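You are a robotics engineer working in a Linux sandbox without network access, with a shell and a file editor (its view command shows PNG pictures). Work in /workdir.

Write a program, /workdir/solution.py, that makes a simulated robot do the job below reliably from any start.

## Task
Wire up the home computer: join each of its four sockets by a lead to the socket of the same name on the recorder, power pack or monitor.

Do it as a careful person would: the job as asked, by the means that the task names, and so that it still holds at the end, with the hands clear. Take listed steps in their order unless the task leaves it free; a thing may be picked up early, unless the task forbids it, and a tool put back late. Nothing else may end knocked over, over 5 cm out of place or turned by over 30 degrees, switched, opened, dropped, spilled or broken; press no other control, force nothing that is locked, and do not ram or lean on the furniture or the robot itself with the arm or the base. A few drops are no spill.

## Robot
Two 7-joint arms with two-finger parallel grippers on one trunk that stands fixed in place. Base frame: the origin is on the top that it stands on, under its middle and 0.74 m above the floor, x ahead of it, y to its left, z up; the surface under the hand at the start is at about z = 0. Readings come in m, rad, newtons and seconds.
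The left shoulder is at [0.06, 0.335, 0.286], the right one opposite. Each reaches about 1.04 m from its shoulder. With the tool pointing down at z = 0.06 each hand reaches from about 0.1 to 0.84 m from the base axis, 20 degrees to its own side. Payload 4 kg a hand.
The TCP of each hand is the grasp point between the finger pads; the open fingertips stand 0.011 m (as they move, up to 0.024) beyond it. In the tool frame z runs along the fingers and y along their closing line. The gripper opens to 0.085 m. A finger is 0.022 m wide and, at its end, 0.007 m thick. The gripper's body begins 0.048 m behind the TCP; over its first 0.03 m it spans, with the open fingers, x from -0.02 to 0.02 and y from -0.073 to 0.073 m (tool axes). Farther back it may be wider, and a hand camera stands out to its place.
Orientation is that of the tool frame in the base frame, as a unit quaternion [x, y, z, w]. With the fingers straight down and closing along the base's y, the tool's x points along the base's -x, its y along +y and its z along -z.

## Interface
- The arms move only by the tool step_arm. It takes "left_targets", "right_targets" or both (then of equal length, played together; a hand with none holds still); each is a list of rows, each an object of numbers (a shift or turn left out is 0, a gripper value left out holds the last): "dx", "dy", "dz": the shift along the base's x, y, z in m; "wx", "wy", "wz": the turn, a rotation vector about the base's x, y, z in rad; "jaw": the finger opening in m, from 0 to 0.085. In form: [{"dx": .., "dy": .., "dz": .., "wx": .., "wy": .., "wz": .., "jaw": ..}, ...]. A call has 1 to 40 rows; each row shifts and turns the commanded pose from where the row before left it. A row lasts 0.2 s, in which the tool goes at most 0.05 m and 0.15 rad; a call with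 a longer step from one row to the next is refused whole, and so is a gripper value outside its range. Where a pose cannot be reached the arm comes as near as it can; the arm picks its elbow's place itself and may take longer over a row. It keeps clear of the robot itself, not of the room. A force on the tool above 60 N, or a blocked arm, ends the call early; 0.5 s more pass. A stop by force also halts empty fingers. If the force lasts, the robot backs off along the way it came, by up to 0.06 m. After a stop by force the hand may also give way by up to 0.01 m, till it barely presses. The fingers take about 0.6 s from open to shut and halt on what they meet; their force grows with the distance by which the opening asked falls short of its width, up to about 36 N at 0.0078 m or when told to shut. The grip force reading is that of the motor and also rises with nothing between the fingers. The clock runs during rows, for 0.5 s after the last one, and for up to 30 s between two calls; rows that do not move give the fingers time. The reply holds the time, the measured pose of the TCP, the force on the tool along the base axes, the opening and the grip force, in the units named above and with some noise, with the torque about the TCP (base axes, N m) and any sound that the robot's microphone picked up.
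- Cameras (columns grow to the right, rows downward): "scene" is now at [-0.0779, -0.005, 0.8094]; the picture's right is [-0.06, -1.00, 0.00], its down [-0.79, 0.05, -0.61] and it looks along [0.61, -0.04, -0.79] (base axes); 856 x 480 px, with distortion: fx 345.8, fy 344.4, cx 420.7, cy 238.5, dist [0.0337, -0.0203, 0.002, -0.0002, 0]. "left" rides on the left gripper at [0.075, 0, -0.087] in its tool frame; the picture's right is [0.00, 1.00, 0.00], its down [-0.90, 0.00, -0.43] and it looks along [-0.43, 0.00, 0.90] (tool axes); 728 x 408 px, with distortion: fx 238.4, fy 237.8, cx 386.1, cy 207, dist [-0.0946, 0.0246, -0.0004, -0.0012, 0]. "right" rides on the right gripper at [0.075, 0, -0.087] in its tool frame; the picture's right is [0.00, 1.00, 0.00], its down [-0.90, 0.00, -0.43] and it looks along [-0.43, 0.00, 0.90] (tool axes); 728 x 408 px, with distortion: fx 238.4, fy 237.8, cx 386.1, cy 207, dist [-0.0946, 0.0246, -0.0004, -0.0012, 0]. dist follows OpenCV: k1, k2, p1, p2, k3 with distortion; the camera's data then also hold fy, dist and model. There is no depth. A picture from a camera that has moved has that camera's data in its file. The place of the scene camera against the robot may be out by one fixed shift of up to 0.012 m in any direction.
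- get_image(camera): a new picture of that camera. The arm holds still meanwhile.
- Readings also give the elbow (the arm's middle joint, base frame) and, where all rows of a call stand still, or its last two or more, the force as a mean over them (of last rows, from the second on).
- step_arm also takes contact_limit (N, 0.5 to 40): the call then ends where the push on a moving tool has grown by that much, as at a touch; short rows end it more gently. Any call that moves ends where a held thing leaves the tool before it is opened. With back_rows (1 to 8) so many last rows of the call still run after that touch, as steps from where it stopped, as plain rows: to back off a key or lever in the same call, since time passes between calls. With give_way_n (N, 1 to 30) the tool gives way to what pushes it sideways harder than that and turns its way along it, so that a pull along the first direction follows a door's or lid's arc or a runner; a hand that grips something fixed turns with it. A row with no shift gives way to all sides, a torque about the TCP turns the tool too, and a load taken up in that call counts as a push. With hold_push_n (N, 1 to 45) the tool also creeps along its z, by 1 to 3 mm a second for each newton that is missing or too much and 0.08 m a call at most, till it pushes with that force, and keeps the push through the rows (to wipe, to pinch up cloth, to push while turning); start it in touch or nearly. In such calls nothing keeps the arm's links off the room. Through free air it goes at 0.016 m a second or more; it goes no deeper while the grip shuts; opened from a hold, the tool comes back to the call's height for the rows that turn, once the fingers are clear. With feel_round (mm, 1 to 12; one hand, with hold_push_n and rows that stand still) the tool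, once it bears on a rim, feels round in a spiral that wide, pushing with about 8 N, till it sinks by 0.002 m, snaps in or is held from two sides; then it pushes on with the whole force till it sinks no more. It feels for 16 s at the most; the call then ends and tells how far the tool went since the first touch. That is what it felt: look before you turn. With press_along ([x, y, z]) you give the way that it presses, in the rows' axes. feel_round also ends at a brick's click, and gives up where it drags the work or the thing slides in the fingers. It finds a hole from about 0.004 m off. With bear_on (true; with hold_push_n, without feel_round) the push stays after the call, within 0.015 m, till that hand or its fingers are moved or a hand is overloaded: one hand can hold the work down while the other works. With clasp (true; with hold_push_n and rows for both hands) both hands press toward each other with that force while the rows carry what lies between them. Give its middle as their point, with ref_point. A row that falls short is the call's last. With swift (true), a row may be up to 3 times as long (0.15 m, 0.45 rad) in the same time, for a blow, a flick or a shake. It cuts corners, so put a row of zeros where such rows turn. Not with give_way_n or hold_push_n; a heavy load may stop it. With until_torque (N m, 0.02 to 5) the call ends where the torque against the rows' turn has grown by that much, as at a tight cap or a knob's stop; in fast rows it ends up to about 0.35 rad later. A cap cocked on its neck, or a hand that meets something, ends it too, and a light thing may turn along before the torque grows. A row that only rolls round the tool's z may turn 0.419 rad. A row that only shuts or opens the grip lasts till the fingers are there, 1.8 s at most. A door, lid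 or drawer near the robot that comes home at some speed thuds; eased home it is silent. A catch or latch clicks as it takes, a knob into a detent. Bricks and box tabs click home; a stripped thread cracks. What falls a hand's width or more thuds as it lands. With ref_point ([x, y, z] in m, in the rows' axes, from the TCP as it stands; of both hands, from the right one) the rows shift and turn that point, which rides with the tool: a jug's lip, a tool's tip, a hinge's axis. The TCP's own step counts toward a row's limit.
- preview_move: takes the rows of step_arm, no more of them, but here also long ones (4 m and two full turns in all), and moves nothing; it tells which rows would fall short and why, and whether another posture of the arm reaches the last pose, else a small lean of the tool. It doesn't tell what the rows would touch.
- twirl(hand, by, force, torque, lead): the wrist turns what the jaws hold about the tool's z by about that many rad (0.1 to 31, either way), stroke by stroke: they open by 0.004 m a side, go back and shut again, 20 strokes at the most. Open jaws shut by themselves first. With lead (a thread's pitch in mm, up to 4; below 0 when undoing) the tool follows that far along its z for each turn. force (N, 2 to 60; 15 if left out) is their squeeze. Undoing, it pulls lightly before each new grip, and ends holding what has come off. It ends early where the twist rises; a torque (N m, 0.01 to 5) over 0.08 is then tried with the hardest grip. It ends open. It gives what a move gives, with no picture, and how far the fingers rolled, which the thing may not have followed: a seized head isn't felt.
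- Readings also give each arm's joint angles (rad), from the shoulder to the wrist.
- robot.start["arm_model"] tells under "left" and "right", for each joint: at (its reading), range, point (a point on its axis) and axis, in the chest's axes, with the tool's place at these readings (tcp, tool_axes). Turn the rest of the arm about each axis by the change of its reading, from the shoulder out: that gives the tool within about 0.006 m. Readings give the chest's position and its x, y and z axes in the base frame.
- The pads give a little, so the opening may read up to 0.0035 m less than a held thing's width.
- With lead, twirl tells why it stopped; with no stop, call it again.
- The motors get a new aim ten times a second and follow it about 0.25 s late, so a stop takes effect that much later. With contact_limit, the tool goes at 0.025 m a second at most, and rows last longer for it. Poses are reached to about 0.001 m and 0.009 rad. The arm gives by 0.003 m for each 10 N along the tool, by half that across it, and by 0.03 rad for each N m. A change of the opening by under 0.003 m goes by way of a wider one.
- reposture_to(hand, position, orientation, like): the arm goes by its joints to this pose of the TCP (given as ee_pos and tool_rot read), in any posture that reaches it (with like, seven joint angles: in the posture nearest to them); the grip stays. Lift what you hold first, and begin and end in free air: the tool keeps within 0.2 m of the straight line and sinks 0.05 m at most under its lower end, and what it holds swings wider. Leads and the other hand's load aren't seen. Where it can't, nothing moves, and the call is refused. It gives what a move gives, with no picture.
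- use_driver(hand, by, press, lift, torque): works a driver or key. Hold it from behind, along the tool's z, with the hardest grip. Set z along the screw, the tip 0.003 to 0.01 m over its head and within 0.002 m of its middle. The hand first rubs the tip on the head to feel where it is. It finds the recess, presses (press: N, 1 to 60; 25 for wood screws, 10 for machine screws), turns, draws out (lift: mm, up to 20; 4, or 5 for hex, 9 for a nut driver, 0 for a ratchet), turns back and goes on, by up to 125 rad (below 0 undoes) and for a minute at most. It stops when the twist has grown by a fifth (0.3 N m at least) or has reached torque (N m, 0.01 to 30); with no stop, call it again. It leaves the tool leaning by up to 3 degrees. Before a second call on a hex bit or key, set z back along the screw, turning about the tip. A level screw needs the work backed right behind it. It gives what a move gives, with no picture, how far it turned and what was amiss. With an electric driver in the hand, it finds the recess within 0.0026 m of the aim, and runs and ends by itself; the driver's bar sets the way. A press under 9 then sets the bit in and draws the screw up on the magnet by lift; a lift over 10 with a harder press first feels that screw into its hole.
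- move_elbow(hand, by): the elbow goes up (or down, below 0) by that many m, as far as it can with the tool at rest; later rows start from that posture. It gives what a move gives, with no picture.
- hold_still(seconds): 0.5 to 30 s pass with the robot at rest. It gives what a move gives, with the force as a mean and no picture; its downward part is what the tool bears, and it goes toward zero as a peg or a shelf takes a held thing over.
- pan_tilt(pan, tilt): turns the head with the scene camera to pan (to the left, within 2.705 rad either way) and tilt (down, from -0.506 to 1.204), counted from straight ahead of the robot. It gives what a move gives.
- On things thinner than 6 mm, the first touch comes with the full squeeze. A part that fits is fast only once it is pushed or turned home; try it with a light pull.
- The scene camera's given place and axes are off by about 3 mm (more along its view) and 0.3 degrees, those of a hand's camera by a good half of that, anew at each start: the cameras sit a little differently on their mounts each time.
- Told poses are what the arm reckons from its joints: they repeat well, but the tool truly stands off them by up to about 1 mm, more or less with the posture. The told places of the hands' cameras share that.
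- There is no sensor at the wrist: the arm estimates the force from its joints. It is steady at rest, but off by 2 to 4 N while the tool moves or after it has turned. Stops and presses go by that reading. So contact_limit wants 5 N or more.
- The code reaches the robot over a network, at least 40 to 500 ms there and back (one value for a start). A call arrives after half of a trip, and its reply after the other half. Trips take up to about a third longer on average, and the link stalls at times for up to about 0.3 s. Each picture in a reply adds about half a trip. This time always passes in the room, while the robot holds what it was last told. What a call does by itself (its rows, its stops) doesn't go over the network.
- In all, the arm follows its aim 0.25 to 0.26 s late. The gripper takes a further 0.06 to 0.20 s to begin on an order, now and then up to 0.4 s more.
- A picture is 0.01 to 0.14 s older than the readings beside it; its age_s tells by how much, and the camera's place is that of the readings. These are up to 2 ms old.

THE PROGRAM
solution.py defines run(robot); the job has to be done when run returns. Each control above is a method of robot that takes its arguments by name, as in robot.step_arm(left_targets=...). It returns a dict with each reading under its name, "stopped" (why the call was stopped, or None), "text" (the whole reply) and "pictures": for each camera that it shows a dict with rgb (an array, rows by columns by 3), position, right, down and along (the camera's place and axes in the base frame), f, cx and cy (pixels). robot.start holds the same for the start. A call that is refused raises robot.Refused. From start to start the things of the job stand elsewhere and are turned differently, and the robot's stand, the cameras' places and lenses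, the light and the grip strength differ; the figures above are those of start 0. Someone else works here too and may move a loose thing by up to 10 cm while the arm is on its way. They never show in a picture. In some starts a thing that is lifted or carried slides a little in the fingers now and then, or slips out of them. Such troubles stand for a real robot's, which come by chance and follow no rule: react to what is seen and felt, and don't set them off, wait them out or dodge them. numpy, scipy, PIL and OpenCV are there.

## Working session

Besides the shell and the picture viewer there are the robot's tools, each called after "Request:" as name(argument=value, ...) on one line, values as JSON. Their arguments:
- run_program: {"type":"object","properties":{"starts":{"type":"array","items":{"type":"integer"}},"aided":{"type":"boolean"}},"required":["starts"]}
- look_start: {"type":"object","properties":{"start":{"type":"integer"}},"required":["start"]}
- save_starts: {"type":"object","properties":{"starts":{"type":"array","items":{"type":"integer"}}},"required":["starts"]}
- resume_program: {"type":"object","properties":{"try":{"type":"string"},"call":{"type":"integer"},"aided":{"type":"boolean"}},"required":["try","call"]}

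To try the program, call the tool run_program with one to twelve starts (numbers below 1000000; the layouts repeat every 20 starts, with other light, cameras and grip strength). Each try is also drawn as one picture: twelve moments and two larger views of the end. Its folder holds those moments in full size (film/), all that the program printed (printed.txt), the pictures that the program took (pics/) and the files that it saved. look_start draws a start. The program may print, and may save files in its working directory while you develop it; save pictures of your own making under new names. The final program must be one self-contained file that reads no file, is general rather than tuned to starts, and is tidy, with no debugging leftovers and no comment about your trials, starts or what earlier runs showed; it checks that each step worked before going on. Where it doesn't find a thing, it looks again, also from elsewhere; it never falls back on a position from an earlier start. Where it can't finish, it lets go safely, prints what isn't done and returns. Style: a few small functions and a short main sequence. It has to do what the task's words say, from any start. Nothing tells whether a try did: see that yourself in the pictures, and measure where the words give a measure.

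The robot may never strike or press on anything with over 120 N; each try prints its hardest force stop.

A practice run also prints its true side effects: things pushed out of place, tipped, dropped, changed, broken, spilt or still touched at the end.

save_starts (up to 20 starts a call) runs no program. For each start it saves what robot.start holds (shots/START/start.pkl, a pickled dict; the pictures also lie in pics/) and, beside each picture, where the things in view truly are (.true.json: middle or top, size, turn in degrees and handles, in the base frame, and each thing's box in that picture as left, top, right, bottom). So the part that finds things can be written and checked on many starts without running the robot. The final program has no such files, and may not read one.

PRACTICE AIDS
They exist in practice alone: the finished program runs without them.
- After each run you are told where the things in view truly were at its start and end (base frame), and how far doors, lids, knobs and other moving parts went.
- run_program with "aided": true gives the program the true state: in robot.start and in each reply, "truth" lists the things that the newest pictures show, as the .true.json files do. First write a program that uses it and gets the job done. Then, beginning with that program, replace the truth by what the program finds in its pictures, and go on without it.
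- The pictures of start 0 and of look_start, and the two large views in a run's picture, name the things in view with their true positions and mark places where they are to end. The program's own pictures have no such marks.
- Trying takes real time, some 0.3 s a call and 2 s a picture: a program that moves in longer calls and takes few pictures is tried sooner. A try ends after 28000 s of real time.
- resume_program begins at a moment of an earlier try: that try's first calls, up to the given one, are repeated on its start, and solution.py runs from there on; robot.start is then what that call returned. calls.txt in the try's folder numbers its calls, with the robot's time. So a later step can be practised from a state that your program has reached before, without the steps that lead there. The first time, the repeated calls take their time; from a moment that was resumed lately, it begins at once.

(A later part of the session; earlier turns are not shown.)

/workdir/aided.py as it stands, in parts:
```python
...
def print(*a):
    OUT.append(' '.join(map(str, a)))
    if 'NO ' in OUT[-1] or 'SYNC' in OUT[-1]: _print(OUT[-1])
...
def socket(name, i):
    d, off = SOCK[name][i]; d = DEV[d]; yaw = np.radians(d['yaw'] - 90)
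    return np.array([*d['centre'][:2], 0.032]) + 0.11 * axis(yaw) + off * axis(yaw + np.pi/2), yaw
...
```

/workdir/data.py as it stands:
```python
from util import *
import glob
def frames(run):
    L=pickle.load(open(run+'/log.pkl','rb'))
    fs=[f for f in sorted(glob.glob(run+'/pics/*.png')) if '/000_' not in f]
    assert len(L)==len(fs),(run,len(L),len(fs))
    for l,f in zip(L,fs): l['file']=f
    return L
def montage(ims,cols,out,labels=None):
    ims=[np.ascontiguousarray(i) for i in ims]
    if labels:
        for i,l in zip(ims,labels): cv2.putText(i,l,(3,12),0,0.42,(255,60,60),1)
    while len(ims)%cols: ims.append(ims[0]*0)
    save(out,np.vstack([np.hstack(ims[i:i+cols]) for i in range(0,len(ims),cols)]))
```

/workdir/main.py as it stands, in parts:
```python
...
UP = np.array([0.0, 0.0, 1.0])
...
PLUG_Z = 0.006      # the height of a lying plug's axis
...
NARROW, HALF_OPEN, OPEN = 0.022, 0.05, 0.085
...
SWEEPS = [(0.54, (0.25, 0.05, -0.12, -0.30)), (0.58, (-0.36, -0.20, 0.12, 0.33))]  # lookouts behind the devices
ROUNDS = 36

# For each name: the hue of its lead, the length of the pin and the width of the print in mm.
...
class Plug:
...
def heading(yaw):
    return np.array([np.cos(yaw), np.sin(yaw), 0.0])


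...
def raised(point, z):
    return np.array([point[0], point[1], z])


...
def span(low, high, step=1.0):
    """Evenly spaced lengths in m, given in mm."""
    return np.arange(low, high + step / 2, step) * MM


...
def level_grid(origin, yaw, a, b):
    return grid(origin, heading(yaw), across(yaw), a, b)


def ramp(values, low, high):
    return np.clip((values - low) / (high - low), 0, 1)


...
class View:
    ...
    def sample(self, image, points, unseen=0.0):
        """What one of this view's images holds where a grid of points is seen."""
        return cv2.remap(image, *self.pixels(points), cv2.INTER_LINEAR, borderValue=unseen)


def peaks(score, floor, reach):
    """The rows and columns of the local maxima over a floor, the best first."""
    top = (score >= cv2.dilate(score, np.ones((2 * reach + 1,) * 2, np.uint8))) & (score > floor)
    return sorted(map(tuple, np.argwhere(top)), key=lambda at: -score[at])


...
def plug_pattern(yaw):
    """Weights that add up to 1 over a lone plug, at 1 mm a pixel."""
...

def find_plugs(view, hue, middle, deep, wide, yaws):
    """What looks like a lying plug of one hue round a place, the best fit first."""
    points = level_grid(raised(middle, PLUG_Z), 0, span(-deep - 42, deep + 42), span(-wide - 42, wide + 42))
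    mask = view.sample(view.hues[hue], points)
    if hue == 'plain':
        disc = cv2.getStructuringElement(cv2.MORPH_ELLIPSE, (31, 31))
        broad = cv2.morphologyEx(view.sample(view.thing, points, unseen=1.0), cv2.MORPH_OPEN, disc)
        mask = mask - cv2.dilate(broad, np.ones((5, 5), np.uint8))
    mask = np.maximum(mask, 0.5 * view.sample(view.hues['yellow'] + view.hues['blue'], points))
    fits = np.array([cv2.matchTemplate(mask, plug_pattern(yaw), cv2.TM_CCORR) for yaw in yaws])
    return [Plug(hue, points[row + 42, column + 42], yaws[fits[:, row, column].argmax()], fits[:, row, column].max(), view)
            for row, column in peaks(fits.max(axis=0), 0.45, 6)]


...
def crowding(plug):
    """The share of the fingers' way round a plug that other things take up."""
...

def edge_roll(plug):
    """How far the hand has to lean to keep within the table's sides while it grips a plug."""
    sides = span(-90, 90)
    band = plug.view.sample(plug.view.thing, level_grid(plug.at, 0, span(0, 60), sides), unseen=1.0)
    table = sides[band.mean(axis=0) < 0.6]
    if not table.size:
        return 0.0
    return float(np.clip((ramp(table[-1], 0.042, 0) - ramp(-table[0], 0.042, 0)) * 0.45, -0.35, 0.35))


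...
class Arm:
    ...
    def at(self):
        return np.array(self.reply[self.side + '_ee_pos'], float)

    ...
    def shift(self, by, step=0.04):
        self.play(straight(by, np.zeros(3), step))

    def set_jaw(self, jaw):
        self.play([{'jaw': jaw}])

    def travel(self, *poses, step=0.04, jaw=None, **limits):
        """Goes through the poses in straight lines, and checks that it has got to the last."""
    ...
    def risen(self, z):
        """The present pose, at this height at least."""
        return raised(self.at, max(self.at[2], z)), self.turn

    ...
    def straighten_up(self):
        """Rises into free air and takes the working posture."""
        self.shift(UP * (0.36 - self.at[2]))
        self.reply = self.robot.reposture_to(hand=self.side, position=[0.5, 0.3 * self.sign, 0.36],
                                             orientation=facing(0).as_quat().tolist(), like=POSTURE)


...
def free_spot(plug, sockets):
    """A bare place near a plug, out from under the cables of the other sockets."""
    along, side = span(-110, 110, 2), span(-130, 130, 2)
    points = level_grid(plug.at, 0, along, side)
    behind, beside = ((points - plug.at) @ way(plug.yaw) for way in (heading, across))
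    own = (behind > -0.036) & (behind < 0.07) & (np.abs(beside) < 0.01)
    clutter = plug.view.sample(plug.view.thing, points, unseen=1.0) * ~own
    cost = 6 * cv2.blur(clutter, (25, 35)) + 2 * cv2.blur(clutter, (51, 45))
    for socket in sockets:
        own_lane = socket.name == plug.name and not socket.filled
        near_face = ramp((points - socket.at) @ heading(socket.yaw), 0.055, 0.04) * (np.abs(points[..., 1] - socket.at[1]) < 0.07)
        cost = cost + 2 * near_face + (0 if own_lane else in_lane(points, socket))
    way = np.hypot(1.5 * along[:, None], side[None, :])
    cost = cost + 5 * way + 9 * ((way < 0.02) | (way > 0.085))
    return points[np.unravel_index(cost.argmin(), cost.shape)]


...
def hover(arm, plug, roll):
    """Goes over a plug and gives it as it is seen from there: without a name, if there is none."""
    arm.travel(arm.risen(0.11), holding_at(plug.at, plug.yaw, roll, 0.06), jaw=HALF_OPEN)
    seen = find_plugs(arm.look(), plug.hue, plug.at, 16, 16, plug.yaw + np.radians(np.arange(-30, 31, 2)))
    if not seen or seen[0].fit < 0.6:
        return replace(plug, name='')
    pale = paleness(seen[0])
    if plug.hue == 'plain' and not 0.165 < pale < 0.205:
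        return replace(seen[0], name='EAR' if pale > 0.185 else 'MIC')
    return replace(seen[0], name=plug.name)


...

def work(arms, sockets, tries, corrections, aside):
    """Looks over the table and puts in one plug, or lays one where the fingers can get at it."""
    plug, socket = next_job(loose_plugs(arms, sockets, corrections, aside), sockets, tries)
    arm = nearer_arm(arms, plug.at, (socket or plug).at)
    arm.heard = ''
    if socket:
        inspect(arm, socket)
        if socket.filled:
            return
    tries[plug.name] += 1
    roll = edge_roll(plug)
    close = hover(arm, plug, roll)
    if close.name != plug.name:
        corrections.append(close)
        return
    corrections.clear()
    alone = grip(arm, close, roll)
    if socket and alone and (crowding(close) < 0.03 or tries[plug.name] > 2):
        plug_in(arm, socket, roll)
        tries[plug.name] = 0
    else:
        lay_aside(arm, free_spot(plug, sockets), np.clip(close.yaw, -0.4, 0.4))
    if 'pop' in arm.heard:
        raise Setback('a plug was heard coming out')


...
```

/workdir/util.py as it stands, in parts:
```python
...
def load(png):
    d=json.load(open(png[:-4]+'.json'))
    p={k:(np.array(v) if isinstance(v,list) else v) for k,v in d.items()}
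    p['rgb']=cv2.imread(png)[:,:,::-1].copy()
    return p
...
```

```bash
cd /workdir; grep -nE "^(2[12345][0-9]) |^##|SETB" runs/013_start8/out.txt | awk -F: '$1>235 && $1<310' | cut -c1-260
```

```text
238:## hover Plug(EAR [ 0.6265 -0.339 ] yaw=62 fit=0.78 crowd=0.011 pale=0.262)
243:## loose_plugs [Plug(EAR [ 0.6255 -0.3355] yaw=60 fit=0.75 crowd=0.014 pale=0.231), Plug(VIDEO [ 0.5475 -0.109 ] yaw=10 fit=0.78 crowd=0.026), Plug(VIDEO [0.5145 0.282 ] yaw=10 fit=0.77 crowd=0.110)]
244:## next_job [Plug(VIDEO [ 0.5475 -0.109 ] yaw=10 fit=0.78 crowd=0.026), Socket(VIDEO [0.45  0.003] 0.0 open)]
248:## inspect Socket(VIDEO [0.452 0.007] 0.5 open)
251:## hover Plug(VIDEO [ 0.5435 -0.11  ] yaw=8 fit=0.93 crowd=0.001)
255:## grip True
258:## held_sideways -0.00010000000000003517
267:210 r push_home/shift        t=332.5 at=[0.4684 0.0074 0.0528] cmd=[3.3 0.  0. ] short=[ 3.1 -0.1  0.1] F=[-2.5, -2.0, 2.9] w=0.0116   
268:211 r push_home/shift        t=333.4 at=[0.4682 0.0073 0.0529] cmd=[-3. -0.  0.] short=[-2.8  0.1 -0.1] F=[0.5, -1.6, 1.6] w=0.0116   
269:## push_home Socket(VIDEO [0.452 0.007] 0.5 open)
270:212 r let_go/set_jaw         t=334.4 at=[0.4682 0.0073 0.0528] cmd=[0 0 0] short=[0.  0.  0.1] F=[0.8, -1.6, 1.6] w=0.022   
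271:213 r let_go/shift           t=336.0 at=[0.4689 0.0073 0.1135] cmd=[ 0.  -0.2 60. ] short=[-0.7 -0.2 -0.7] F=[2.3, -0.5, -0.9] w=0.022   
272:214 r inspect/travel         t=337.2 at=[0.5118 0.0073 0.0995] cmd=[ 43.1   0.2 -13.5] short=[0.2 0.2 0.5] F=[0.5, -0.4, 2.1] w=0.0852   
273:215 picture right plug_in/inspect 
274:## inspect Socket(VIDEO [0.451 0.007] 1.0 F)
275:216 r loose_plugs/travel     t=340.4 at=[ 0.6119 -0.2616  0.2204] cmd=[  99.7 -268.8  120.5] short=[-0.4  0.1 -0.4] F=[1.6, 0.4, -0.4] w=0.0852   
276:217 picture right work/loose_plugs 
277:218 l loose_plugs/travel     t=343.7 at=[0.6123 0.0605 0.2193] cmd=[ 112.1 -269.5  -60.6] short=[ 0.1 -0.3  0.6] F=[1.1, 0.9, 0.8] w=0.0852   
278:219 picture left work/loose_plugs 
279:## loose_plugs [Plug(VIDEO [0.514 0.282] yaw=10 fit=0.74 crowd=0.111), Plug(MIC [ 0.6205 -0.3475] yaw=60 fit=0.68 crowd=0.003 pale=0.080)]
280:## next_job [Plug(MIC [ 0.6205 -0.3475] yaw=60 fit=0.68 crowd=0.003 pale=0.080), Socket(MIC [ 0.453 -0.317] 0.0 open)]
281:220 l park/travel            t=346.6 at=[0.5002 0.3303 0.2814] cmd=[-112.3  269.5   60.7] short=[-0.2 -0.3 -1.4] F=[1.1, 1.3, 0.2] w=0.0852   
282:221 r inspect/travel         t=348.4 at=[ 0.5126 -0.3169  0.0997] cmd=[ -98.9  -55.4 -120.4] short=[0.5 0.3 0.2] F=[1.5, -0.5, 1.0] w=0.0852   
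283:222 picture right work/inspect 
284:## inspect Socket(MIC [ 0.452 -0.317] -0.5 open)
285:223 r hover/travel           t=351.4 at=[ 0.6214 -0.3468  0.0857] cmd=[108.4 -29.7 -13.7] short=[-0.4  0.2  0.3] F=[0.5, -0.2, -1.0] w=0.0504   
286:224 picture right work/hover 
287:## hover Plug(MIC [ 0.6235 -0.3475] yaw=66 fit=0.78 crowd=0.000 pale=0.082)
288:225 r grip/travel            t=352.7 at=[ 0.6242 -0.3459  0.0765] cmd=[ 2.5  0.2 -9.7] short=[-0.3 -0.7 -0.5] F=[0.3, -1.7, 2.5] w=0.0224   
289:226 r grip/travel            t=354.9 at=[ 0.6241 -0.347   0.0261] cmd=[ -0.3  -0.7 -50.5] short=[-0.2  0.4 -0.1] F=[0.9, -1.8, 1.0] w=0.0224   
290:227 r grip/set_jaw           t=356.2 at=[ 0.6242 -0.3471  0.0263] cmd=[0 0 0] short=[-0.1  0.1 -0.2] F=[-0.1, -2.0, 1.7] w=0.012   
291:## grip True
292:228 r carry/travel           t=366.2 at=[ 0.505  -0.3169  0.0517] cmd=[-119.2   29.6   26. ] short=[-0.  -0.6  0.6] F=[0.4, 2.8, 1.5] w=0.0116   
293:229 picture right plug_in/line_up 
294:## held_sideways 0.0013499999999999597
295:230 r line_up/shift          t=367.7 at=[ 0.4911 -0.3187  0.0534] cmd=[-14.8  -1.5   0.6] short=[-0.9  0.3 -1.1] F=[1.1, 1.8, -0.5] w=0.0116   
296:231 r push_home/shift        t=368.7 at=[ 0.4882 -0.3183  0.0529] cmd=[-2.5  0.   0. ] short=[ 0.4 -0.4  0.5] F=[1.3, 2.3, -1.3] w=0.0116   
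297:232 r push_home/shift        t=369.7 at=[ 0.4855 -0.3191  0.053 ] cmd=[-2.5  0.   0. ] short=[ 0.2  0.8 -0.1] F=[1.1, 3.1, -0.2] w=0.0116   
298:233 r push_home/shift        t=370.8 at=[ 0.4838 -0.3189  0.0528] cmd=[-2.5  0.   0. ] short=[-0.8 -0.2  0.2] F=[2.6, 3.0, -0.8] w=0.0116   
299:234 r push_home/shift        t=371.8 at=[ 0.4808 -0.3185  0.0526] cmd=[-2.5  0.   0. ] short=[ 0.5 -0.4  0.2] F=[1.8, 3.2, 0.9] w=0.0116   
300:235 r push_home/shift        t=372.8 at=[ 0.4788 -0.3183  0.0523] cmd=[-2.5  0.   0. ] short=[-0.5 -0.2  0.3] F=[0.2, 2.8, -0.7] w=0.0116   
301:236 r push_home/shift        t=373.8 at=[ 0.4765 -0.319   0.0525] cmd=[-2.5  0.   0. ] short=[-0.2  0.7 -0.2] F=[0.5, 2.2, -1.3] w=0.0116   
302:237 r push_home/shift        t=374.8 at=[ 0.4738 -0.3186  0.0533] cmd=[-2.5  0.   0. ] short=[ 0.2 -0.4 -0.8] F=[-0.3, 1.9, -1.7] w=0.0116   
303:238 r push_home/shift        t=375.8 at=[ 0.4716 -0.3183  0.0529] cmd=[-2.5  0.   0. ] short=[-0.3 -0.3  0.4] F=[3.3, 1.8, -0.8] w=0.0116   
304:239 r push_home/shift        t=376.8 at=[ 0.4706 -0.3181  0.0532] cmd=[-2.5  0.   0. ] short=[-1.5 -0.2 -0.3] F=[5.5, 3.1, -1.5] w=0.0116   
305:240 r push_home/shift        t=377.9 at=[ 0.4701 -0.318   0.0532] cmd=[-2.5  0.   0. ] short=[-2.  -0.1  0. ] F=[7.4, 3.0, -0.6] w=0.0116   
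306:241 r push_home/shift        t=378.7 at=[ 0.4674 -0.317   0.0536] cmd=[-10.    0.1   0. ] short=[-7.3 -0.9 -0.4] F=[18.5, 4.3, -5.3] w=0.0116   
307:242 r push_home/shift        t=379.9 at=[ 0.469  -0.3174  0.0529] cmd=[11.3 -0.1  0. ] short=[9.7 0.3 0.7] F=[2.4, 2.4, -0.1] w=0.0116   
308:243 r push_home/shift        t=380.7 at=[ 0.4673 -0.3171  0.0536] cmd=[-12.4   0.1   0. ] short=[-10.7  -0.2  -0.7] F=[19.4, 5.2, -5.6] w=0.0116   
309:244 r push_home/shift        t=382.1 at=[ 0.4686 -0.3172  0.0531] cmd=[12.3 -0.1  0. ] short=[11.  -0.   0.5] F=[2.9, 3.3, -1.1] w=0.0116   
```

```bash
cd /workdir; sed -n 310,340p runs/013_start8/out.txt | cut -c1-330; ls runs/013_start8 runs/013_start8/film; ls runs/013_start8/pics | grep png | tr '\n' ' '
```

```text
245 r push_home/shift        t=382.9 at=[ 0.4673 -0.3171  0.0536] cmd=[-12.7   0.1   0. ] short=[-11.4   0.   -0.5] F=[18.7, 2.5, -6.7] w=0.0116   
246 r push_home/shift        t=384.3 at=[ 0.4689 -0.3173  0.0527] cmd=[12.7 -0.1  0. ] short=[11.1  0.1  0.9] F=[0.5, 2.2, -1.7] w=0.0116   
247 r push_home/shift        t=385.1 at=[ 0.4675 -0.317   0.0535] cmd=[-12.4   0.1   0. ] short=[-11.   -0.2  -0.8] F=[18.5, 3.7, -6.6] w=0.0116   
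248 r push_home/shift        t=386.6 at=[ 0.4689 -0.3174  0.0525] cmd=[12.6 -0.1  0. ] short=[11.2  0.3  1. ] F=[1.8, 3.0, 0.0] w=0.012   
249 r push_home/shift        t=387.4 at=[ 0.4674 -0.317   0.0535] cmd=[-12.6   0.1   0. ] short=[-11.1  -0.3  -1. ] F=[20.2, 4.1, -4.9] w=0.012   
250 r push_home/shift        t=388.8 at=[ 0.4687 -0.3173  0.0531] cmd=[12.5 -0.1  0. ] short=[11.2  0.2  0.4] F=[4.0, 4.1, -0.5] w=0.012   
SETBACK in push_home the plug has not gone home in the MIC socket
251 r plug_in/shift          t=391.0 at=[ 0.504  -0.3184  0.0522] cmd=[36.3 -0.3  0. ] short=[1.  0.8 0.9] F=[-0.2, 2.8, 0.0] w=0.012   
252 r carry/travel           t=401.1 at=[ 0.6246 -0.3467  0.0282] cmd=[120.2 -28.7 -23.9] short=[-0.4 -0.4  0.1] F=[0.4, -2.0, 1.1] w=0.012   
253 r let_go/set_jaw         t=402.1 at=[ 0.6247 -0.3467  0.0284] cmd=[0 0 0] short=[-0.1  0.  -0.2] F=[0.4, -2.5, 0.7] w=0.0216   
254 r let_go/shift           t=403.5 at=[ 0.6245 -0.3475  0.0881] cmd=[ 0.3  0.  60. ] short=[0.5 0.8 0.3] F=[-0.3, -1.8, -2.8] w=0.022   
255 r straighten_up/shift    t=405.5 at=[ 0.6235 -0.3449  0.349 ] cmd=[  0.    0.  271.9] short=[ 1.  -2.6 11. ] F=[-5.3, 1.6, -18.5] w=0.0224   
256 r recover/straighten_up  t=409.6 at=[ 0.5008 -0.2996  0.3561] cmd=[0 0 0] short=[122.7 -45.3  -7.1] F=[4.5, 0.8, -12.2] w=0.0216   [0.047, 0.312, -0.033, 1.323, 0.014, 1.508, -0.075]
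257 l straighten_up/shift    t=410.6 at=[0.5007 0.3304 0.36  ] cmd=[ 0.   0.  78.6] short=[-0.4 -0.2 -0.2] F=[0.9, 0.1, 0.5] w=0.0852   
258 l recover/straighten_up  t=412.4 at=[0.5002 0.3004 0.3604] cmd=[0 0 0] short=[ 0.5 30.  -0.4] F=[0.0, -0.2, 1.7] w=0.0852   [0.052, 0.311, -0.017, 1.314, 0.007, 1.52, -0.07]
259 l survey/travel          t=414.8 at=[0.5394 0.28   0.1395] cmd=[  39.8  -20.4 -220.4] short=[0.6 0.  0.5] F=[0.3, 0.8, 1.5] w=0.0852   
260 picture left survey 
261 l survey/travel          t=419.1 at=[0.5389 0.081  0.1405] cmd=[  -0.8 -199.5    0.5] short=[-0.3 -0.5 -0.5] F=[0.5, 0.6, 3.1] w=0.0852   
262 picture left survey 
263 l park/travel            t=423.2 at=[0.4999 0.3298 0.2793] cmd=[-38.9 249.  139.5] short=[0.1 0.2 0.7] F=[-0.1, 1.2, 1.7] w=0.0852   
264 r survey/travel          t=426.1 at=[ 0.5395 -0.0903  0.1438] cmd=[  39.2  209.6 -216.1] short=[ 0.  -0.2 -3.4] F=[-0.1, -1.1, -0.3] w=0.0852   
265 picture right survey 
266 r survey/travel          t=430.2 at=[ 0.5397 -0.2706  0.1401] cmd=[   0.5 -179.7   -3.8] short=[ 0.3  0.6 -0.1] F=[0.3, -1.0, -0.4] w=0.0852   
267 picture right survey 
268 r survey/travel          t=433.8 at=[ 0.5802 -0.3299  0.1398] cmd=[ 40.3 -59.4  -0.1] short=[-0.2 -0.1  0.2] F=[1.2, -1.4, 0.1] w=0.0852   
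269 picture right survey 
270 r survey/travel          t=437.9 at=[ 0.5672 -0.1723  0.1401] cmd=[-12.8 156.9   0.2] short=[ 0.2 -0.7 -0.1] F=[0.4, -2.3, 1.4] w=0.0852   
271 picture right survey 
272 r park/travel            t=441.7 at=[ 0.4996 -0.3301  0.2794] cmd=[ -67.2 -157.7  139.9] short=[0.4 0.1 0.6] F=[0.4, -1.0, -0.6] w=0.0852   
273 l survey/travel          t=444.3 at=[0.5621 0.1537 0.1399] cmd=[  62.9 -175.2 -139.3] short=[0.4 0.6 0.3] F=[-0.1, 0.2, 2.0] w=0.0852   
274 picture left survey 
runs/013_start8:
calls.txt
film
film.png
log.pkl
out.txt
pics
printed.txt
solution.py

runs/013_start8/film:
00_0s.png
01_64s.png
02_111s.png
03_178s.png
04_280s.png
05_387s.png
06_601s.png
07_788s.png
08_974s.png
09_1204s.png
10_1412s.png
11_1699s.png
000_left.png 000_right.png 000_scene.png 008_left.png 011_left.png 015_right.png 017_right.png 020_right.png 022_left.png 026_right.png 028_right.png 035_right.png 056_right.png 058_right.png 061_left.png 064_left.png 067_left.png 073_left.png 089_left.png 091_left.png 094_right.png 097_right.png 100_right.png 106_right.png 125_right.png 127_right.png 129_left.png 133_right.png 135_right.png 141_right.png 158_right.png 160_right.png 163_left.png 166_right.png 168_right.png 174_right.png 191_right.png 193_right.png 195_left.png 198_right.png 201_right.png 210_right.png 212_left.png 215_right.png 217_right.png 220_right.png 222_left.png 225_right.png 227_right.png 233_right.png 248_right.png 250_right.png 252_left.png 256_right.png 258_right.png 263_right.png 297_left.png 299_left.png 302_right.png 304_right.png 307_right.png 309_right.png 312_left.png 314_left.png 321_left.png 323_left.png 326_right.png 328_right.png 330_right.png 333_right.png 336_left.png 338_left.png 344_left.png 347_left.png 350_right.png 352_right.png 354_right.png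 356_right.png 360_left.png 362_left.png 368_left.png 370_left.png 374_right.png 376_right.png 378_right.png 380_right.png 383_left.png 385_left.png 392_left.png 394_left.png 397_right.png 399_right.png 401_right.png 403_right.png 407_left.png 409_left.png 415_left.png 417_left.png 420_right.png 423_right.png 425_right.png 427_right.png 430_left.png 432_left.png 438_left.png 441_left.png 444_right.png 446_right.png 448_right.png 450_right.png 453_left.png 455_left.png 462_left.png 464_left.png 467_right.png 469_right.png 471_right.png 473_right.png 476_left.png 479_left.png 485_left.png 487_left.png 490_right.png 492_right.png 494_right.png 496_right.png 500_left.png 502_left.png 508_left.png 510_left.png 513_right.png 515_right.png 517_right.png 519_right.png 523_left.png 525_left.png 531_left.png 533_left.png 536_right.png 538_right.png 540_right.png 542_right.png 545_left.png 548_left.png 554_left.png 556_left.png 559_right.png 561_right.png 563_right.png 565_right.png 568_left.png 570_left.png 577_left.png 579_left.png 582_right.png 584_right.png 586_right.png 588_right.png 591_left.png 593_left.png 600_left.png 602_left.png 605_right.png 607_right.png 609_right.png 611_right.png 614_left.png 616_left.png 622_left.png 624_left.png 628_right.png 630_right.png 632_right.png 634_right.png 637_left.png 639_left.png 645_left.png 647_left.png 650_right.png 652_right.png 654_right.png 657_right.png 660_left.png 662_left.png 668_left.png 670_left.png 673_right.png 675_right.png 677_right.png 679_right.png 682_left.png 684_left.png 691_left.png 693_left.png 696_right.png 698_right.png 700_right.png 702_right.png 705_left.png 707_left.png 713_left.png 715_left.png 719_right.png 721_right.png 723_right.png 725_right.png 728_left.png 730_left.png 736_left.png 738_left.png 741_right.png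 743_right.png 745_right.png 747_right.png 751_left.png 753_left.png 759_left.png 761_left.png 764_right.png 766_right.png 768_right.png 770_right.png 773_left.png 775_left.png 781_left.png 784_left.png 787_right.png 789_right.png 791_right.png 793_right.png 796_left.png 798_left.png 804_left.png 806_left.png 809_right.png 811_right.png 813_right.png 815_right.png 819_left.png 821_left.png 827_left.png 829_left.png 832_right.png 834_right.png 836_right.png 838_right.png 841_left.png 843_left.png 849_left.png 851_left.png 855_right.png 857_right.png 859_right.png 861_right.png 864_left.png 866_left.png 872_left.png 874_left.png 877_right.png 879_right.png 881_right.png 883_right.png 886_left.png 888_left.png 895_left.png 897_left.png 900_right.png 902_right.png 904_right.png 906_right.png 909_left.png 911_left.png 
```

```bash
cd /workdir; cat > tmp/v.py <<'E'
import sys; sys.path.insert(0,'/workdir')
from data import *
r=sys.argv[1]; ns=[int(x) for x in sys.argv[2:]]
L={l['n']:l for l in frames(r)}
montage([load(L[n]['file'])['rgb'] for n in ns],2,'tmp/a.png',[f"{n} {L[n]['tag']}" for n in ns])
E
python3 tmp/v.py runs/013_start8 217 224 229 265
```

```text
(no output)
```

View /workdir/tmp/a.png

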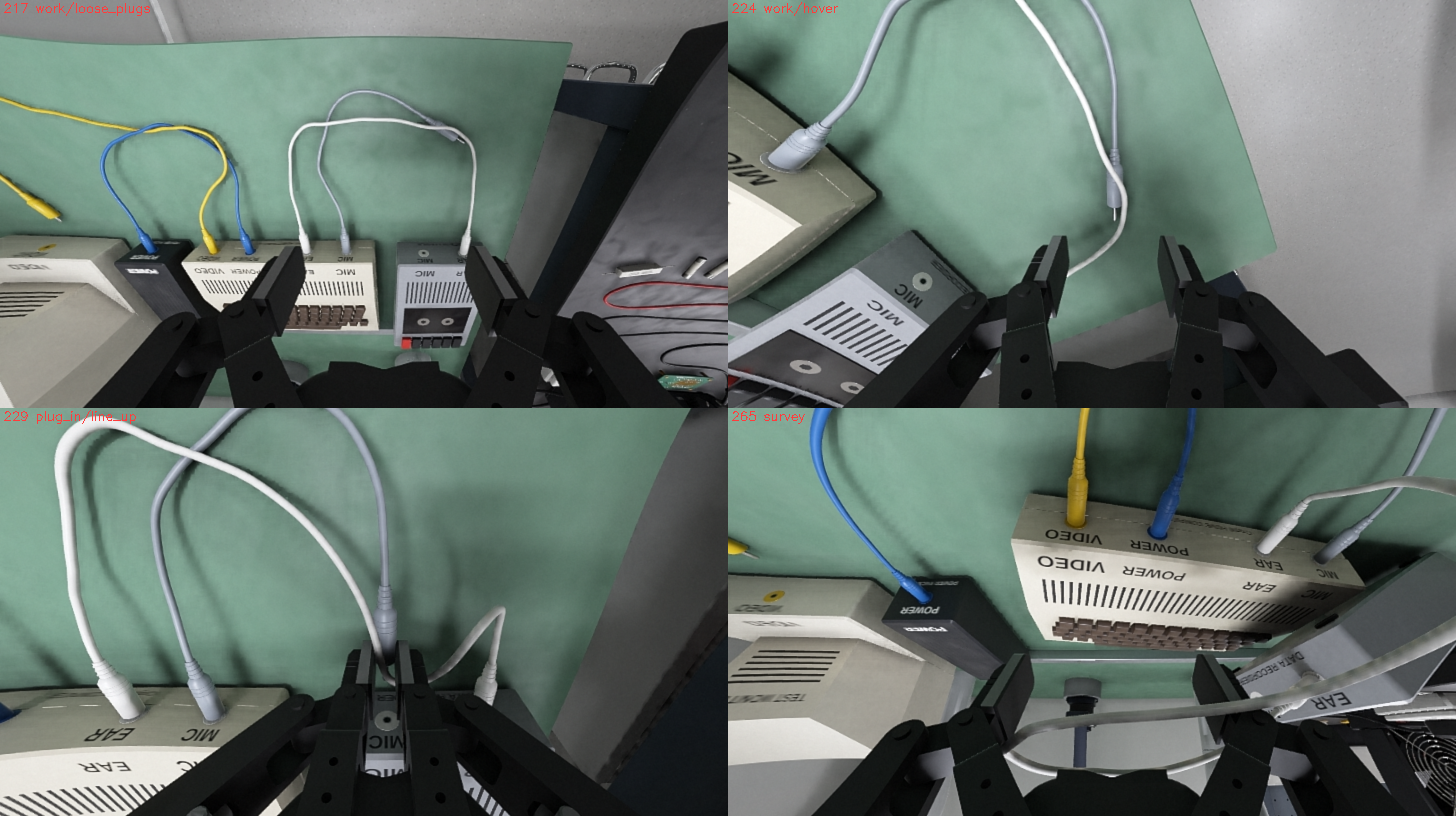

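```bash
cd /workdir; cp main.py main_v3.py; python3 - <<'E'
s=open('main.py').read()
def rep(a,b):
    global s
    assert s.count(a)==1,(s.count(a),a)
    s=s.replace(a,b)
rep('''def find_plugs(view, hue, middle, deep, wide, yaws):
    """What looks like a lying plug of one hue round a place, the best fit first."""
    points = level_grid(raised(middle, PLUG_Z), 0, span(-deep - 42, deep + 42), span(-wide - 42, wide + 42))
    mask = view.sample(view.hues[hue], points)
    if hue == 'plain':
        disc = cv2.getStructuringElement(cv2.MORPH_ELLIPSE, (31, 31))
        broad = cv2.morphologyEx(view.sample(view.thing, points, unseen=1.0), cv2.MORPH_OPEN, disc)
        mask = mask - cv2.dilate(broad, np.ones((5, 5), np.uint8))
    mask = np.maximum(mask, 0.5 * view.sample(view.hues['yellow'] + view.hues['blue'], points))
    fits = np.array([cv2.matchTemplate(mask, plug_pattern(yaw), cv2.TM_CCORR) for yaw in yaws])
    return [Plug(hue, points[row + 42, column + 42], yaws[fits[:, row, column].argmax()], fits[:, row, column].max(), view)
            for row, column in peaks(fits.max(axis=0), 0.45, 6)]
''','''def broad_things(view, points):
    """Where a grid of 1 mm shows things far wider than a lead: devices, fingers or the floor."""
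    disc = cv2.getStructuringElement(cv2.MORPH_ELLIPSE, (31, 31))
    broad = cv2.morphologyEx(view.sample(view.thing, points, unseen=1.0), cv2.MORPH_OPEN, disc)
    return cv2.dilate(broad, np.ones((5, 5), np.uint8))


def find_plugs(view, hue, middle, deep, wide, yaws):
    """What looks like a lying plug of one hue round a place, the best fit first."""
    points = level_grid(raised(middle, PLUG_Z), 0, span(-deep - 42, deep + 42), span(-wide - 42, wide + 42))
    mask = view.sample(view.hues[hue], points) - (broad_things(view, points) if hue == 'plain' else 0)
    mask = np.maximum(mask, 0.5 * view.sample(view.hues['yellow'] + view.hues['blue'], points))
    fits = np.array([cv2.matchTemplate(mask, plug_pattern(yaw), cv2.TM_CCORR) for yaw in yaws])
    fit, yaw, places = fits.max(axis=0), yaws[fits.argmax(axis=0)], points[42:-42, 42:-42]
    return [Plug(hue, places[at], yaw[at], fit[at], view) for at in peaks(fit, 0.45, 6)]
''')
rep('''def edge_roll(plug):''','''def lies_clear(plug):
    """Whether a close view shows no more than a plug's own outline: no other cable on it or next to it."""
    points = level_grid(plug.at, plug.yaw, span(-74, 62), span(-46, 46))
    slender = (plug.view.sample(plug.view.thing, points) - broad_things(plug.view, points))[30:-30, 30:-30]
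    outline = np.interp(np.arange(-44, 33), [-36, -33, -22, -19, 16, 20, 32], [1, 6, 7, 16, 16, 11, 7.5])
    return (slender.clip(0).sum(axis=1) - outline).clip(0).sum() < 25 and crowding(plug) < 0.03


def edge_roll(plug):''')
rep('''    if plug.hue == 'plain' and not 0.165 < pale < 0.205:''','''    if plug.hue == 'plain' and lies_clear(seen[0]) and not 0.165 < pale < 0.205:''')
rep('''(crowding(close) < 0.03 or tries[plug.name] > 2)''','''(lies_clear(close) or tries[plug.name] > 4)''')
open('main.py','w').write(s)
t=open('shim.py').read()
t=t.replace("""crowd={crowding(v):.3f}\"""","""crowd={crowding(v):.3f} clear={lies_clear(v)}\"""")
open('shim.py','w').write(t)
E
grep -n "clear=" shim.py | head -2; cat main.py shim.py > solution.py; python3 -c "import solution"; sed -n 215,224p runs/013_start8/calls.txt
```

```text
32:    if isinstance(v, Plug): return f"Plug({v.name or v.hue} {v.at[:2]} yaw={np.degrees(v.yaw):.0f} fit={v.fit:.2f} crowd={crowding(v):.3f} clear={lies_clear(v)}" + (f" pale={paleness(v):.3f})" if v.hue == 'plain' else ')')
215 337.3 s get_image
216 340.4 s step_arm
217 340.5 s get_image
218 343.7 s step_arm
219 343.8 s get_image
220 346.6 s step_arm
221 348.4 s step_arm
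222 348.5 s get_image
223 351.4 s step_arm
224 351.5 s get_image
```

Request:
resume_program(try="013_start8", call=218, aided=true)

```text
start 8: the program ran to its end; ended at 559 s after 133 calls; force stops 0; side effects: none; picture: runs/014_start8/film.png
truly, at the start (base frame, m): white lead middle [0.666, -0.255, 0.004]; white plug middle [0.524, -0.157, 0.006], turned 99.0 degrees; white plug middle [0.561, -0.393, 0.006], turned 99.0 degrees; grey lead middle [0.681, -0.221, 0.003]; grey plug middle [0.568, -0.217, 0.006], turned 124.0 degrees; grey plug middle [0.639, -0.325, 0.006], turned 123.0 degrees; blue lead middle [0.729, 0.042, -0.004]; blue plug middle [0.605, -0.075, 0.006], turned 88.0 degrees; blue plug middle [0.656, 0.175, 0.006], turned 85.0 degrees; yellow lead middle [0.679, 0.115, 0.002]; yellow plug middle [0.59, -0.109, 0.006], turned 105.0 degrees; yellow plug middle [0.518, 0.28, 0.006], turned 102.0 degrees; power resistor middle [0.498, -0.565, 0.115], turned 98.0 degrees; data recorder middle [0.358, -0.349, 0.033], turned 91.0 degrees; power pack middle [0.345, 0.115, 0.031], turned 90.0 degrees; fuse middle [0.5, -0.635, 0.113], turned -175.0 degrees
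truly, at the end (base frame, m): white lead middle [0.584, -0.267, 0.012]; white plug middle [0.474, -0.143, 0.032], turned 91.0 degrees; white plug middle [0.47, -0.377, 0.032], turned 90.0 degrees; grey lead middle [0.563, -0.255, 0.017]; grey plug middle [0.474, -0.203, 0.032], turned 91.0 degrees; grey plug middle [0.469, -0.317, 0.032], turned 90.0 degrees; blue lead middle [0.585, 0.035, 0.016]; blue plug middle [0.473, -0.053, 0.032], turned 91.0 degrees; blue plug middle [0.471, 0.115, 0.032], turned 90.0 degrees; yellow lead middle [0.608, 0.126, 0.011]; yellow plug middle [0.472, 0.007, 0.032], turned 90.0 degrees; yellow plug middle [0.477, 0.285, 0.032], turned 87.0 degrees; test monitor middle [0.35, 0.292, 0.095], turned 87.0 degrees; power resistor middle [0.498, -0.565, 0.115], turned 98.0 degrees; data recorder middle [0.344, -0.347, 0.033], turned 90.0 degrees; fume fan plug middle [0.292, -0.582, 0.143], turned 90.0 degrees
All four leads are plugged in.
```

```bash
cd /workdir; grep -E "^##|SETB|lay_aside" runs/014_start8/out.txt | cut -c1-260
```

```text
## survey [Socket(MIC [ 0.453 -0.203] 0.0 F), Socket(VIDEO [0.455 0.007] 0.0 F), Socket(VIDEO [0.459 0.287] 0.0 open), Socket(MIC [ 0.451 -0.317] 0.0 open), Socket(EAR [ 0.453 -0.141] 0.0 F), Socket(POWER [ 0.457 -0.052] 0.0 F), Socket(EAR [ 0.451 -0.377] 0.0 
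## loose_plugs [Plug(VIDEO [0.514  0.2815] yaw=10 fit=0.77 crowd=0.107 clear=False), Plug(MIC [ 0.621 -0.346] yaw=60 fit=0.69 crowd=0.002 clear=False pale=0.081)]
## next_job [Plug(MIC [ 0.621 -0.346] yaw=60 fit=0.69 crowd=0.002 clear=False pale=0.081), Socket(MIC [ 0.451 -0.317] 0.0 open)]
## inspect Socket(MIC [ 0.452 -0.317] -0.5 open)
## hover Plug(MIC [ 0.623 -0.348] yaw=66 fit=0.79 crowd=0.000 clear=False pale=0.073)
## grip True
## free_spot [ 0.633 -0.356  0.006]
 26 r lay_aside/travel       t=394.8 at=[ 0.6341 -0.3564  0.0273] cmd=[10.2 -7.6  1.7] short=[-0.2  0.8 -0.3] F=[-0.3, -0.1, 1.5] w=0.012   
## loose_plugs [Plug(MIC [ 0.6335 -0.353 ] yaw=50 fit=0.71 crowd=0.044 clear=False pale=0.125), Plug(VIDEO [0.514  0.2815] yaw=10 fit=0.76 crowd=0.113 clear=False)]
## next_job [Plug(MIC [ 0.6335 -0.353 ] yaw=50 fit=0.71 crowd=0.044 clear=False pale=0.125), Socket(MIC [ 0.452 -0.317] -0.5 open)]
## inspect Socket(MIC [ 0.453 -0.317] -0.5 open)
## hover Plug(MIC [ 0.6365 -0.353 ] yaw=52 fit=0.76 crowd=0.048 clear=False pale=0.105)
## grip True
## free_spot [ 0.6415 -0.369   0.006 ]
 41 r lay_aside/travel       t=417.2 at=[ 0.6429 -0.3689  0.0265] cmd=[  6.  -16.4   1.5] short=[-0.5  0.3  0.5] F=[-1.3, -0.2, 0.4] w=0.012   
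## loose_plugs [Plug(MIC [ 0.641 -0.365] yaw=60 fit=0.80 crowd=0.093 clear=False pale=0.127), Plug(VIDEO [0.514  0.2815] yaw=10 fit=0.76 crowd=0.110 clear=False)]
## next_job [Plug(VIDEO [0.514  0.2815] yaw=10 fit=0.76 crowd=0.110 clear=False), Socket(VIDEO [0.459 0.287] 0.0 open)]
## inspect Socket(VIDEO [0.46  0.287] -3.0 open)
## hover Plug(VIDEO [0.517  0.2805] yaw=14 fit=0.92 crowd=0.003 clear=True)
## grip True
## held_sideways 0.0006499999999999622
## push_home Socket(VIDEO [0.46  0.287] -3.0 open)
## inspect Socket(VIDEO [0.459 0.286] -3.5 F)
## loose_plugs [Plug(MIC [ 0.641 -0.365] yaw=60 fit=0.80 crowd=0.093 clear=False pale=0.117)]
## next_job [Plug(MIC [ 0.641 -0.365] yaw=60 fit=0.80 crowd=0.093 clear=False pale=0.117), Socket(MIC [ 0.453 -0.317] -0.5 open)]
## inspect Socket(MIC [ 0.453 -0.317] -0.5 open)
## hover Plug(MIC [ 0.642 -0.368] yaw=56 fit=0.91 crowd=0.091 clear=False pale=0.145)
## grip True
## free_spot [ 0.653 -0.391  0.006]
 83 r lay_aside/travel       t=476.5 at=[ 0.6548 -0.3908  0.0276] cmd=[ 12.6 -23.9  -1. ] short=[-0.9  0.2 -0.6] F=[-1.6, -0.4, 4.7] w=0.0116   
## loose_plugs [Plug(MIC [ 0.631 -0.39 ] yaw=50 fit=0.89 crowd=0.000 clear=True pale=0.111)]
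## next_job [Plug(MIC [ 0.631 -0.39 ] yaw=50 fit=0.89 crowd=0.000 clear=True pale=0.111), Socket(MIC [ 0.453 -0.317] -0.5 open)]
## inspect Socket(MIC [ 0.453 -0.317] 0.0 open)
## hover Plug(MIC [ 0.631 -0.393] yaw=50 fit=0.90 crowd=0.000 clear=True pale=0.111)
## grip True
## held_sideways 0.00039999999999996305
## push_home Socket(MIC [ 0.453 -0.317] 0.0 open)
## inspect Socket(MIC [ 0.45  -0.316] 0.0 F)
## survey [Socket(VIDEO [0.455 0.007] 0.0 F), Socket(VIDEO [0.459 0.287] 0.0 F), Socket(MIC [ 0.453 -0.203] 0.0 F), Socket(EAR [ 0.449 -0.376] 0.0 F), Socket(EAR [ 0.453 -0.142] 0.0 F), Socket(POWER [ 0.457 -0.052] 0.0 F), Socket(MIC [ 0.448 -0.316] 0.0 F), So
```

```bash
cd /workdir; grep -E "picture" runs/014_start8/out.txt | cut -c1-80 | grep -E "hover|loose" | tr '\n' ';'; python3 tmp/v.py runs/014_start8 $(grep -E "picture right work/hover" runs/014_start8/out.txt | awk '{print $1}')
```

```text
 15 picture right work/loose_plugs ; 17 picture left work/loose_plugs ; 22 picture right work/hover ; 30 picture right work/loose_plugs ; 32 picture left work/loose_plugs ; 37 picture right work/hover ; 45 picture right work/loose_plugs ; 47 picture left work/loose_plugs ; 52 picture left work/hover ; 72 picture left work/loose_plugs ; 74 picture right work/loose_plugs ; 79 picture right work/hover ; 87 picture right work/loose_plugs ; 89 picture left work/loose_plugs ; 94 picture right work/hover ;
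```

View /workdir/tmp/a.png

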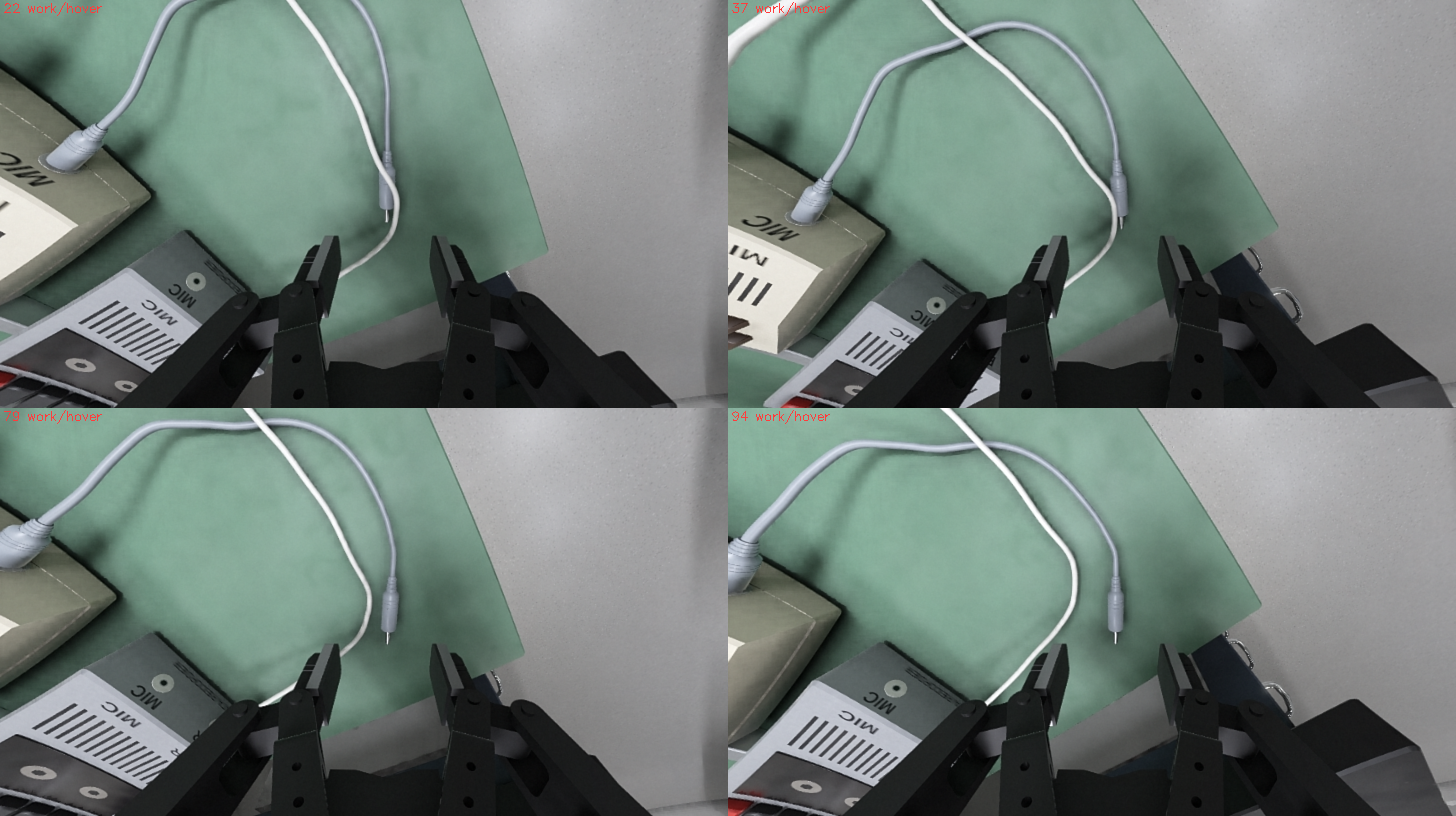

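```bash
cd /workdir; python3 - <<'E'
s=open('main.py').read()
def rep(a,b):
    global s
    assert s.count(a)==1,(s.count(a),a)
    s=s.replace(a,b)
rep('''        """Rises into free air and takes the working posture."""
        self.shift(UP * (0.36 - self.at[2]))
''','''        """Rises into free air, unless a lead has caught in the fingers, and takes the working posture."""
        low = self.at, self.turn
        self.set_jaw(OPEN)
        try:
            self.travel(self.risen(0.36), contact_limit=7)
        except Setback:
            self.travel(low)
            raise
''')
rep("9 * ((way < 0.02) | (way > 0.085))","9 * ((way < 0.03) | (way > 0.085))")
rep('''        near_face = ramp((points - socket.at) @ heading(socket.yaw), 0.055, 0.04) * (np.abs(points[..., 1] - socket.at[1]) < 0.07)
''','''        out, aside = ((points - socket.at) @ way(socket.yaw) for way in (heading, across))
        near_face = ramp(out, 0.055, 0.04) * (np.abs(aside) < 0.07)
''')
rep('''            work(arms, sockets, tries, corrections, aside)
        except (Setback, robot.Refused) as why:
            print(f'Looking again: {why}.')
            corrections, setbacks, afresh = [], setbacks + 1, True
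''','''            work(arms, sockets, tries, corrections, aside)
            setbacks = 0
        except (Setback, robot.Refused) as why:
            print(f'Looking again: {why}.')
            corrections, setbacks, afresh = [], setbacks + 1, True
            if setbacks == PATIENCE:
                break
''')
rep("ROUNDS = 36\n","ROUNDS, PATIENCE = 40, 8  # at most so many rounds of work, and so many setbacks in a row\n")
open('main.py','w').write(s)
E
cat main.py shim.py > solution.py; python3 -c "import solution"
```

```text
(no output)
```

Request:
resume_program(try="013_start8", call=252, aided=true)

```text
start 8: the program ran to its end; ended at 669 s after 143 calls; force stops 0; side effects: none; picture: runs/015_start8/film.png
truly, at the start (base frame, m): white lead middle [0.666, -0.255, 0.004]; white plug middle [0.524, -0.157, 0.006], turned 99.0 degrees; white plug middle [0.561, -0.393, 0.006], turned 99.0 degrees; grey lead middle [0.681, -0.221, 0.003]; grey plug middle [0.568, -0.217, 0.006], turned 124.0 degrees; grey plug middle [0.639, -0.325, 0.006], turned 123.0 degrees; blue lead middle [0.729, 0.042, -0.004]; blue plug middle [0.605, -0.075, 0.006], turned 88.0 degrees; blue plug middle [0.656, 0.175, 0.006], turned 85.0 degrees; yellow lead middle [0.679, 0.115, 0.002]; yellow plug middle [0.59, -0.109, 0.006], turned 105.0 degrees; yellow plug middle [0.518, 0.28, 0.006], turned 102.0 degrees; power resistor middle [0.498, -0.565, 0.115], turned 98.0 degrees; data recorder middle [0.358, -0.349, 0.033], turned 91.0 degrees; power pack middle [0.345, 0.115, 0.031], turned 90.0 degrees; fuse middle [0.5, -0.635, 0.113], turned -175.0 degrees
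truly, at the end (base frame, m): white lead middle [0.56, -0.21, 0.027]; white plug middle [0.474, -0.142, 0.032], turned 91.0 degrees; white plug middle [0.484, -0.341, 0.032], turned 100.0 degrees; grey lead middle [0.566, -0.235, 0.017]; grey plug middle [0.475, -0.202, 0.032], turned 92.0 degrees; grey plug middle [0.472, -0.282, 0.032], turned 100.0 degrees; blue lead middle [0.585, 0.035, 0.016]; blue plug middle [0.474, -0.052, 0.032], turned 91.0 degrees; blue plug middle [0.471, 0.115, 0.032], turned 90.0 degrees; yellow lead middle [0.608, 0.127, 0.011]; yellow plug middle [0.472, 0.008, 0.032], turned 90.0 degrees; yellow plug middle [0.477, 0.285, 0.032], turned 87.0 degrees; data recorder middle [0.354, -0.332, 0.033], turned 100.0 degrees; test monitor middle [0.35, 0.292, 0.095], turned 87.0 degrees; power resistor middle [0.498, -0.565, 0.115], turned 98.0 degrees; home computer middle [0.347, -0.1, 0.032], turned 91.0 degrees
Looking again: the right arm was stopped: stopped in row 2 (right hand): the force on the tool changed by as much as was asked; the commanded pose now lies on the row's line, as far along as the tool got.
Looking again: the right arm was stopped: stopped in row 2 (right hand): the force on the tool changed by as much as was asked; the commanded pose now lies on the row's line, as far along as the tool got.
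Looking again: the MIC socket is not where it was.
All four leads are plugged in.
```

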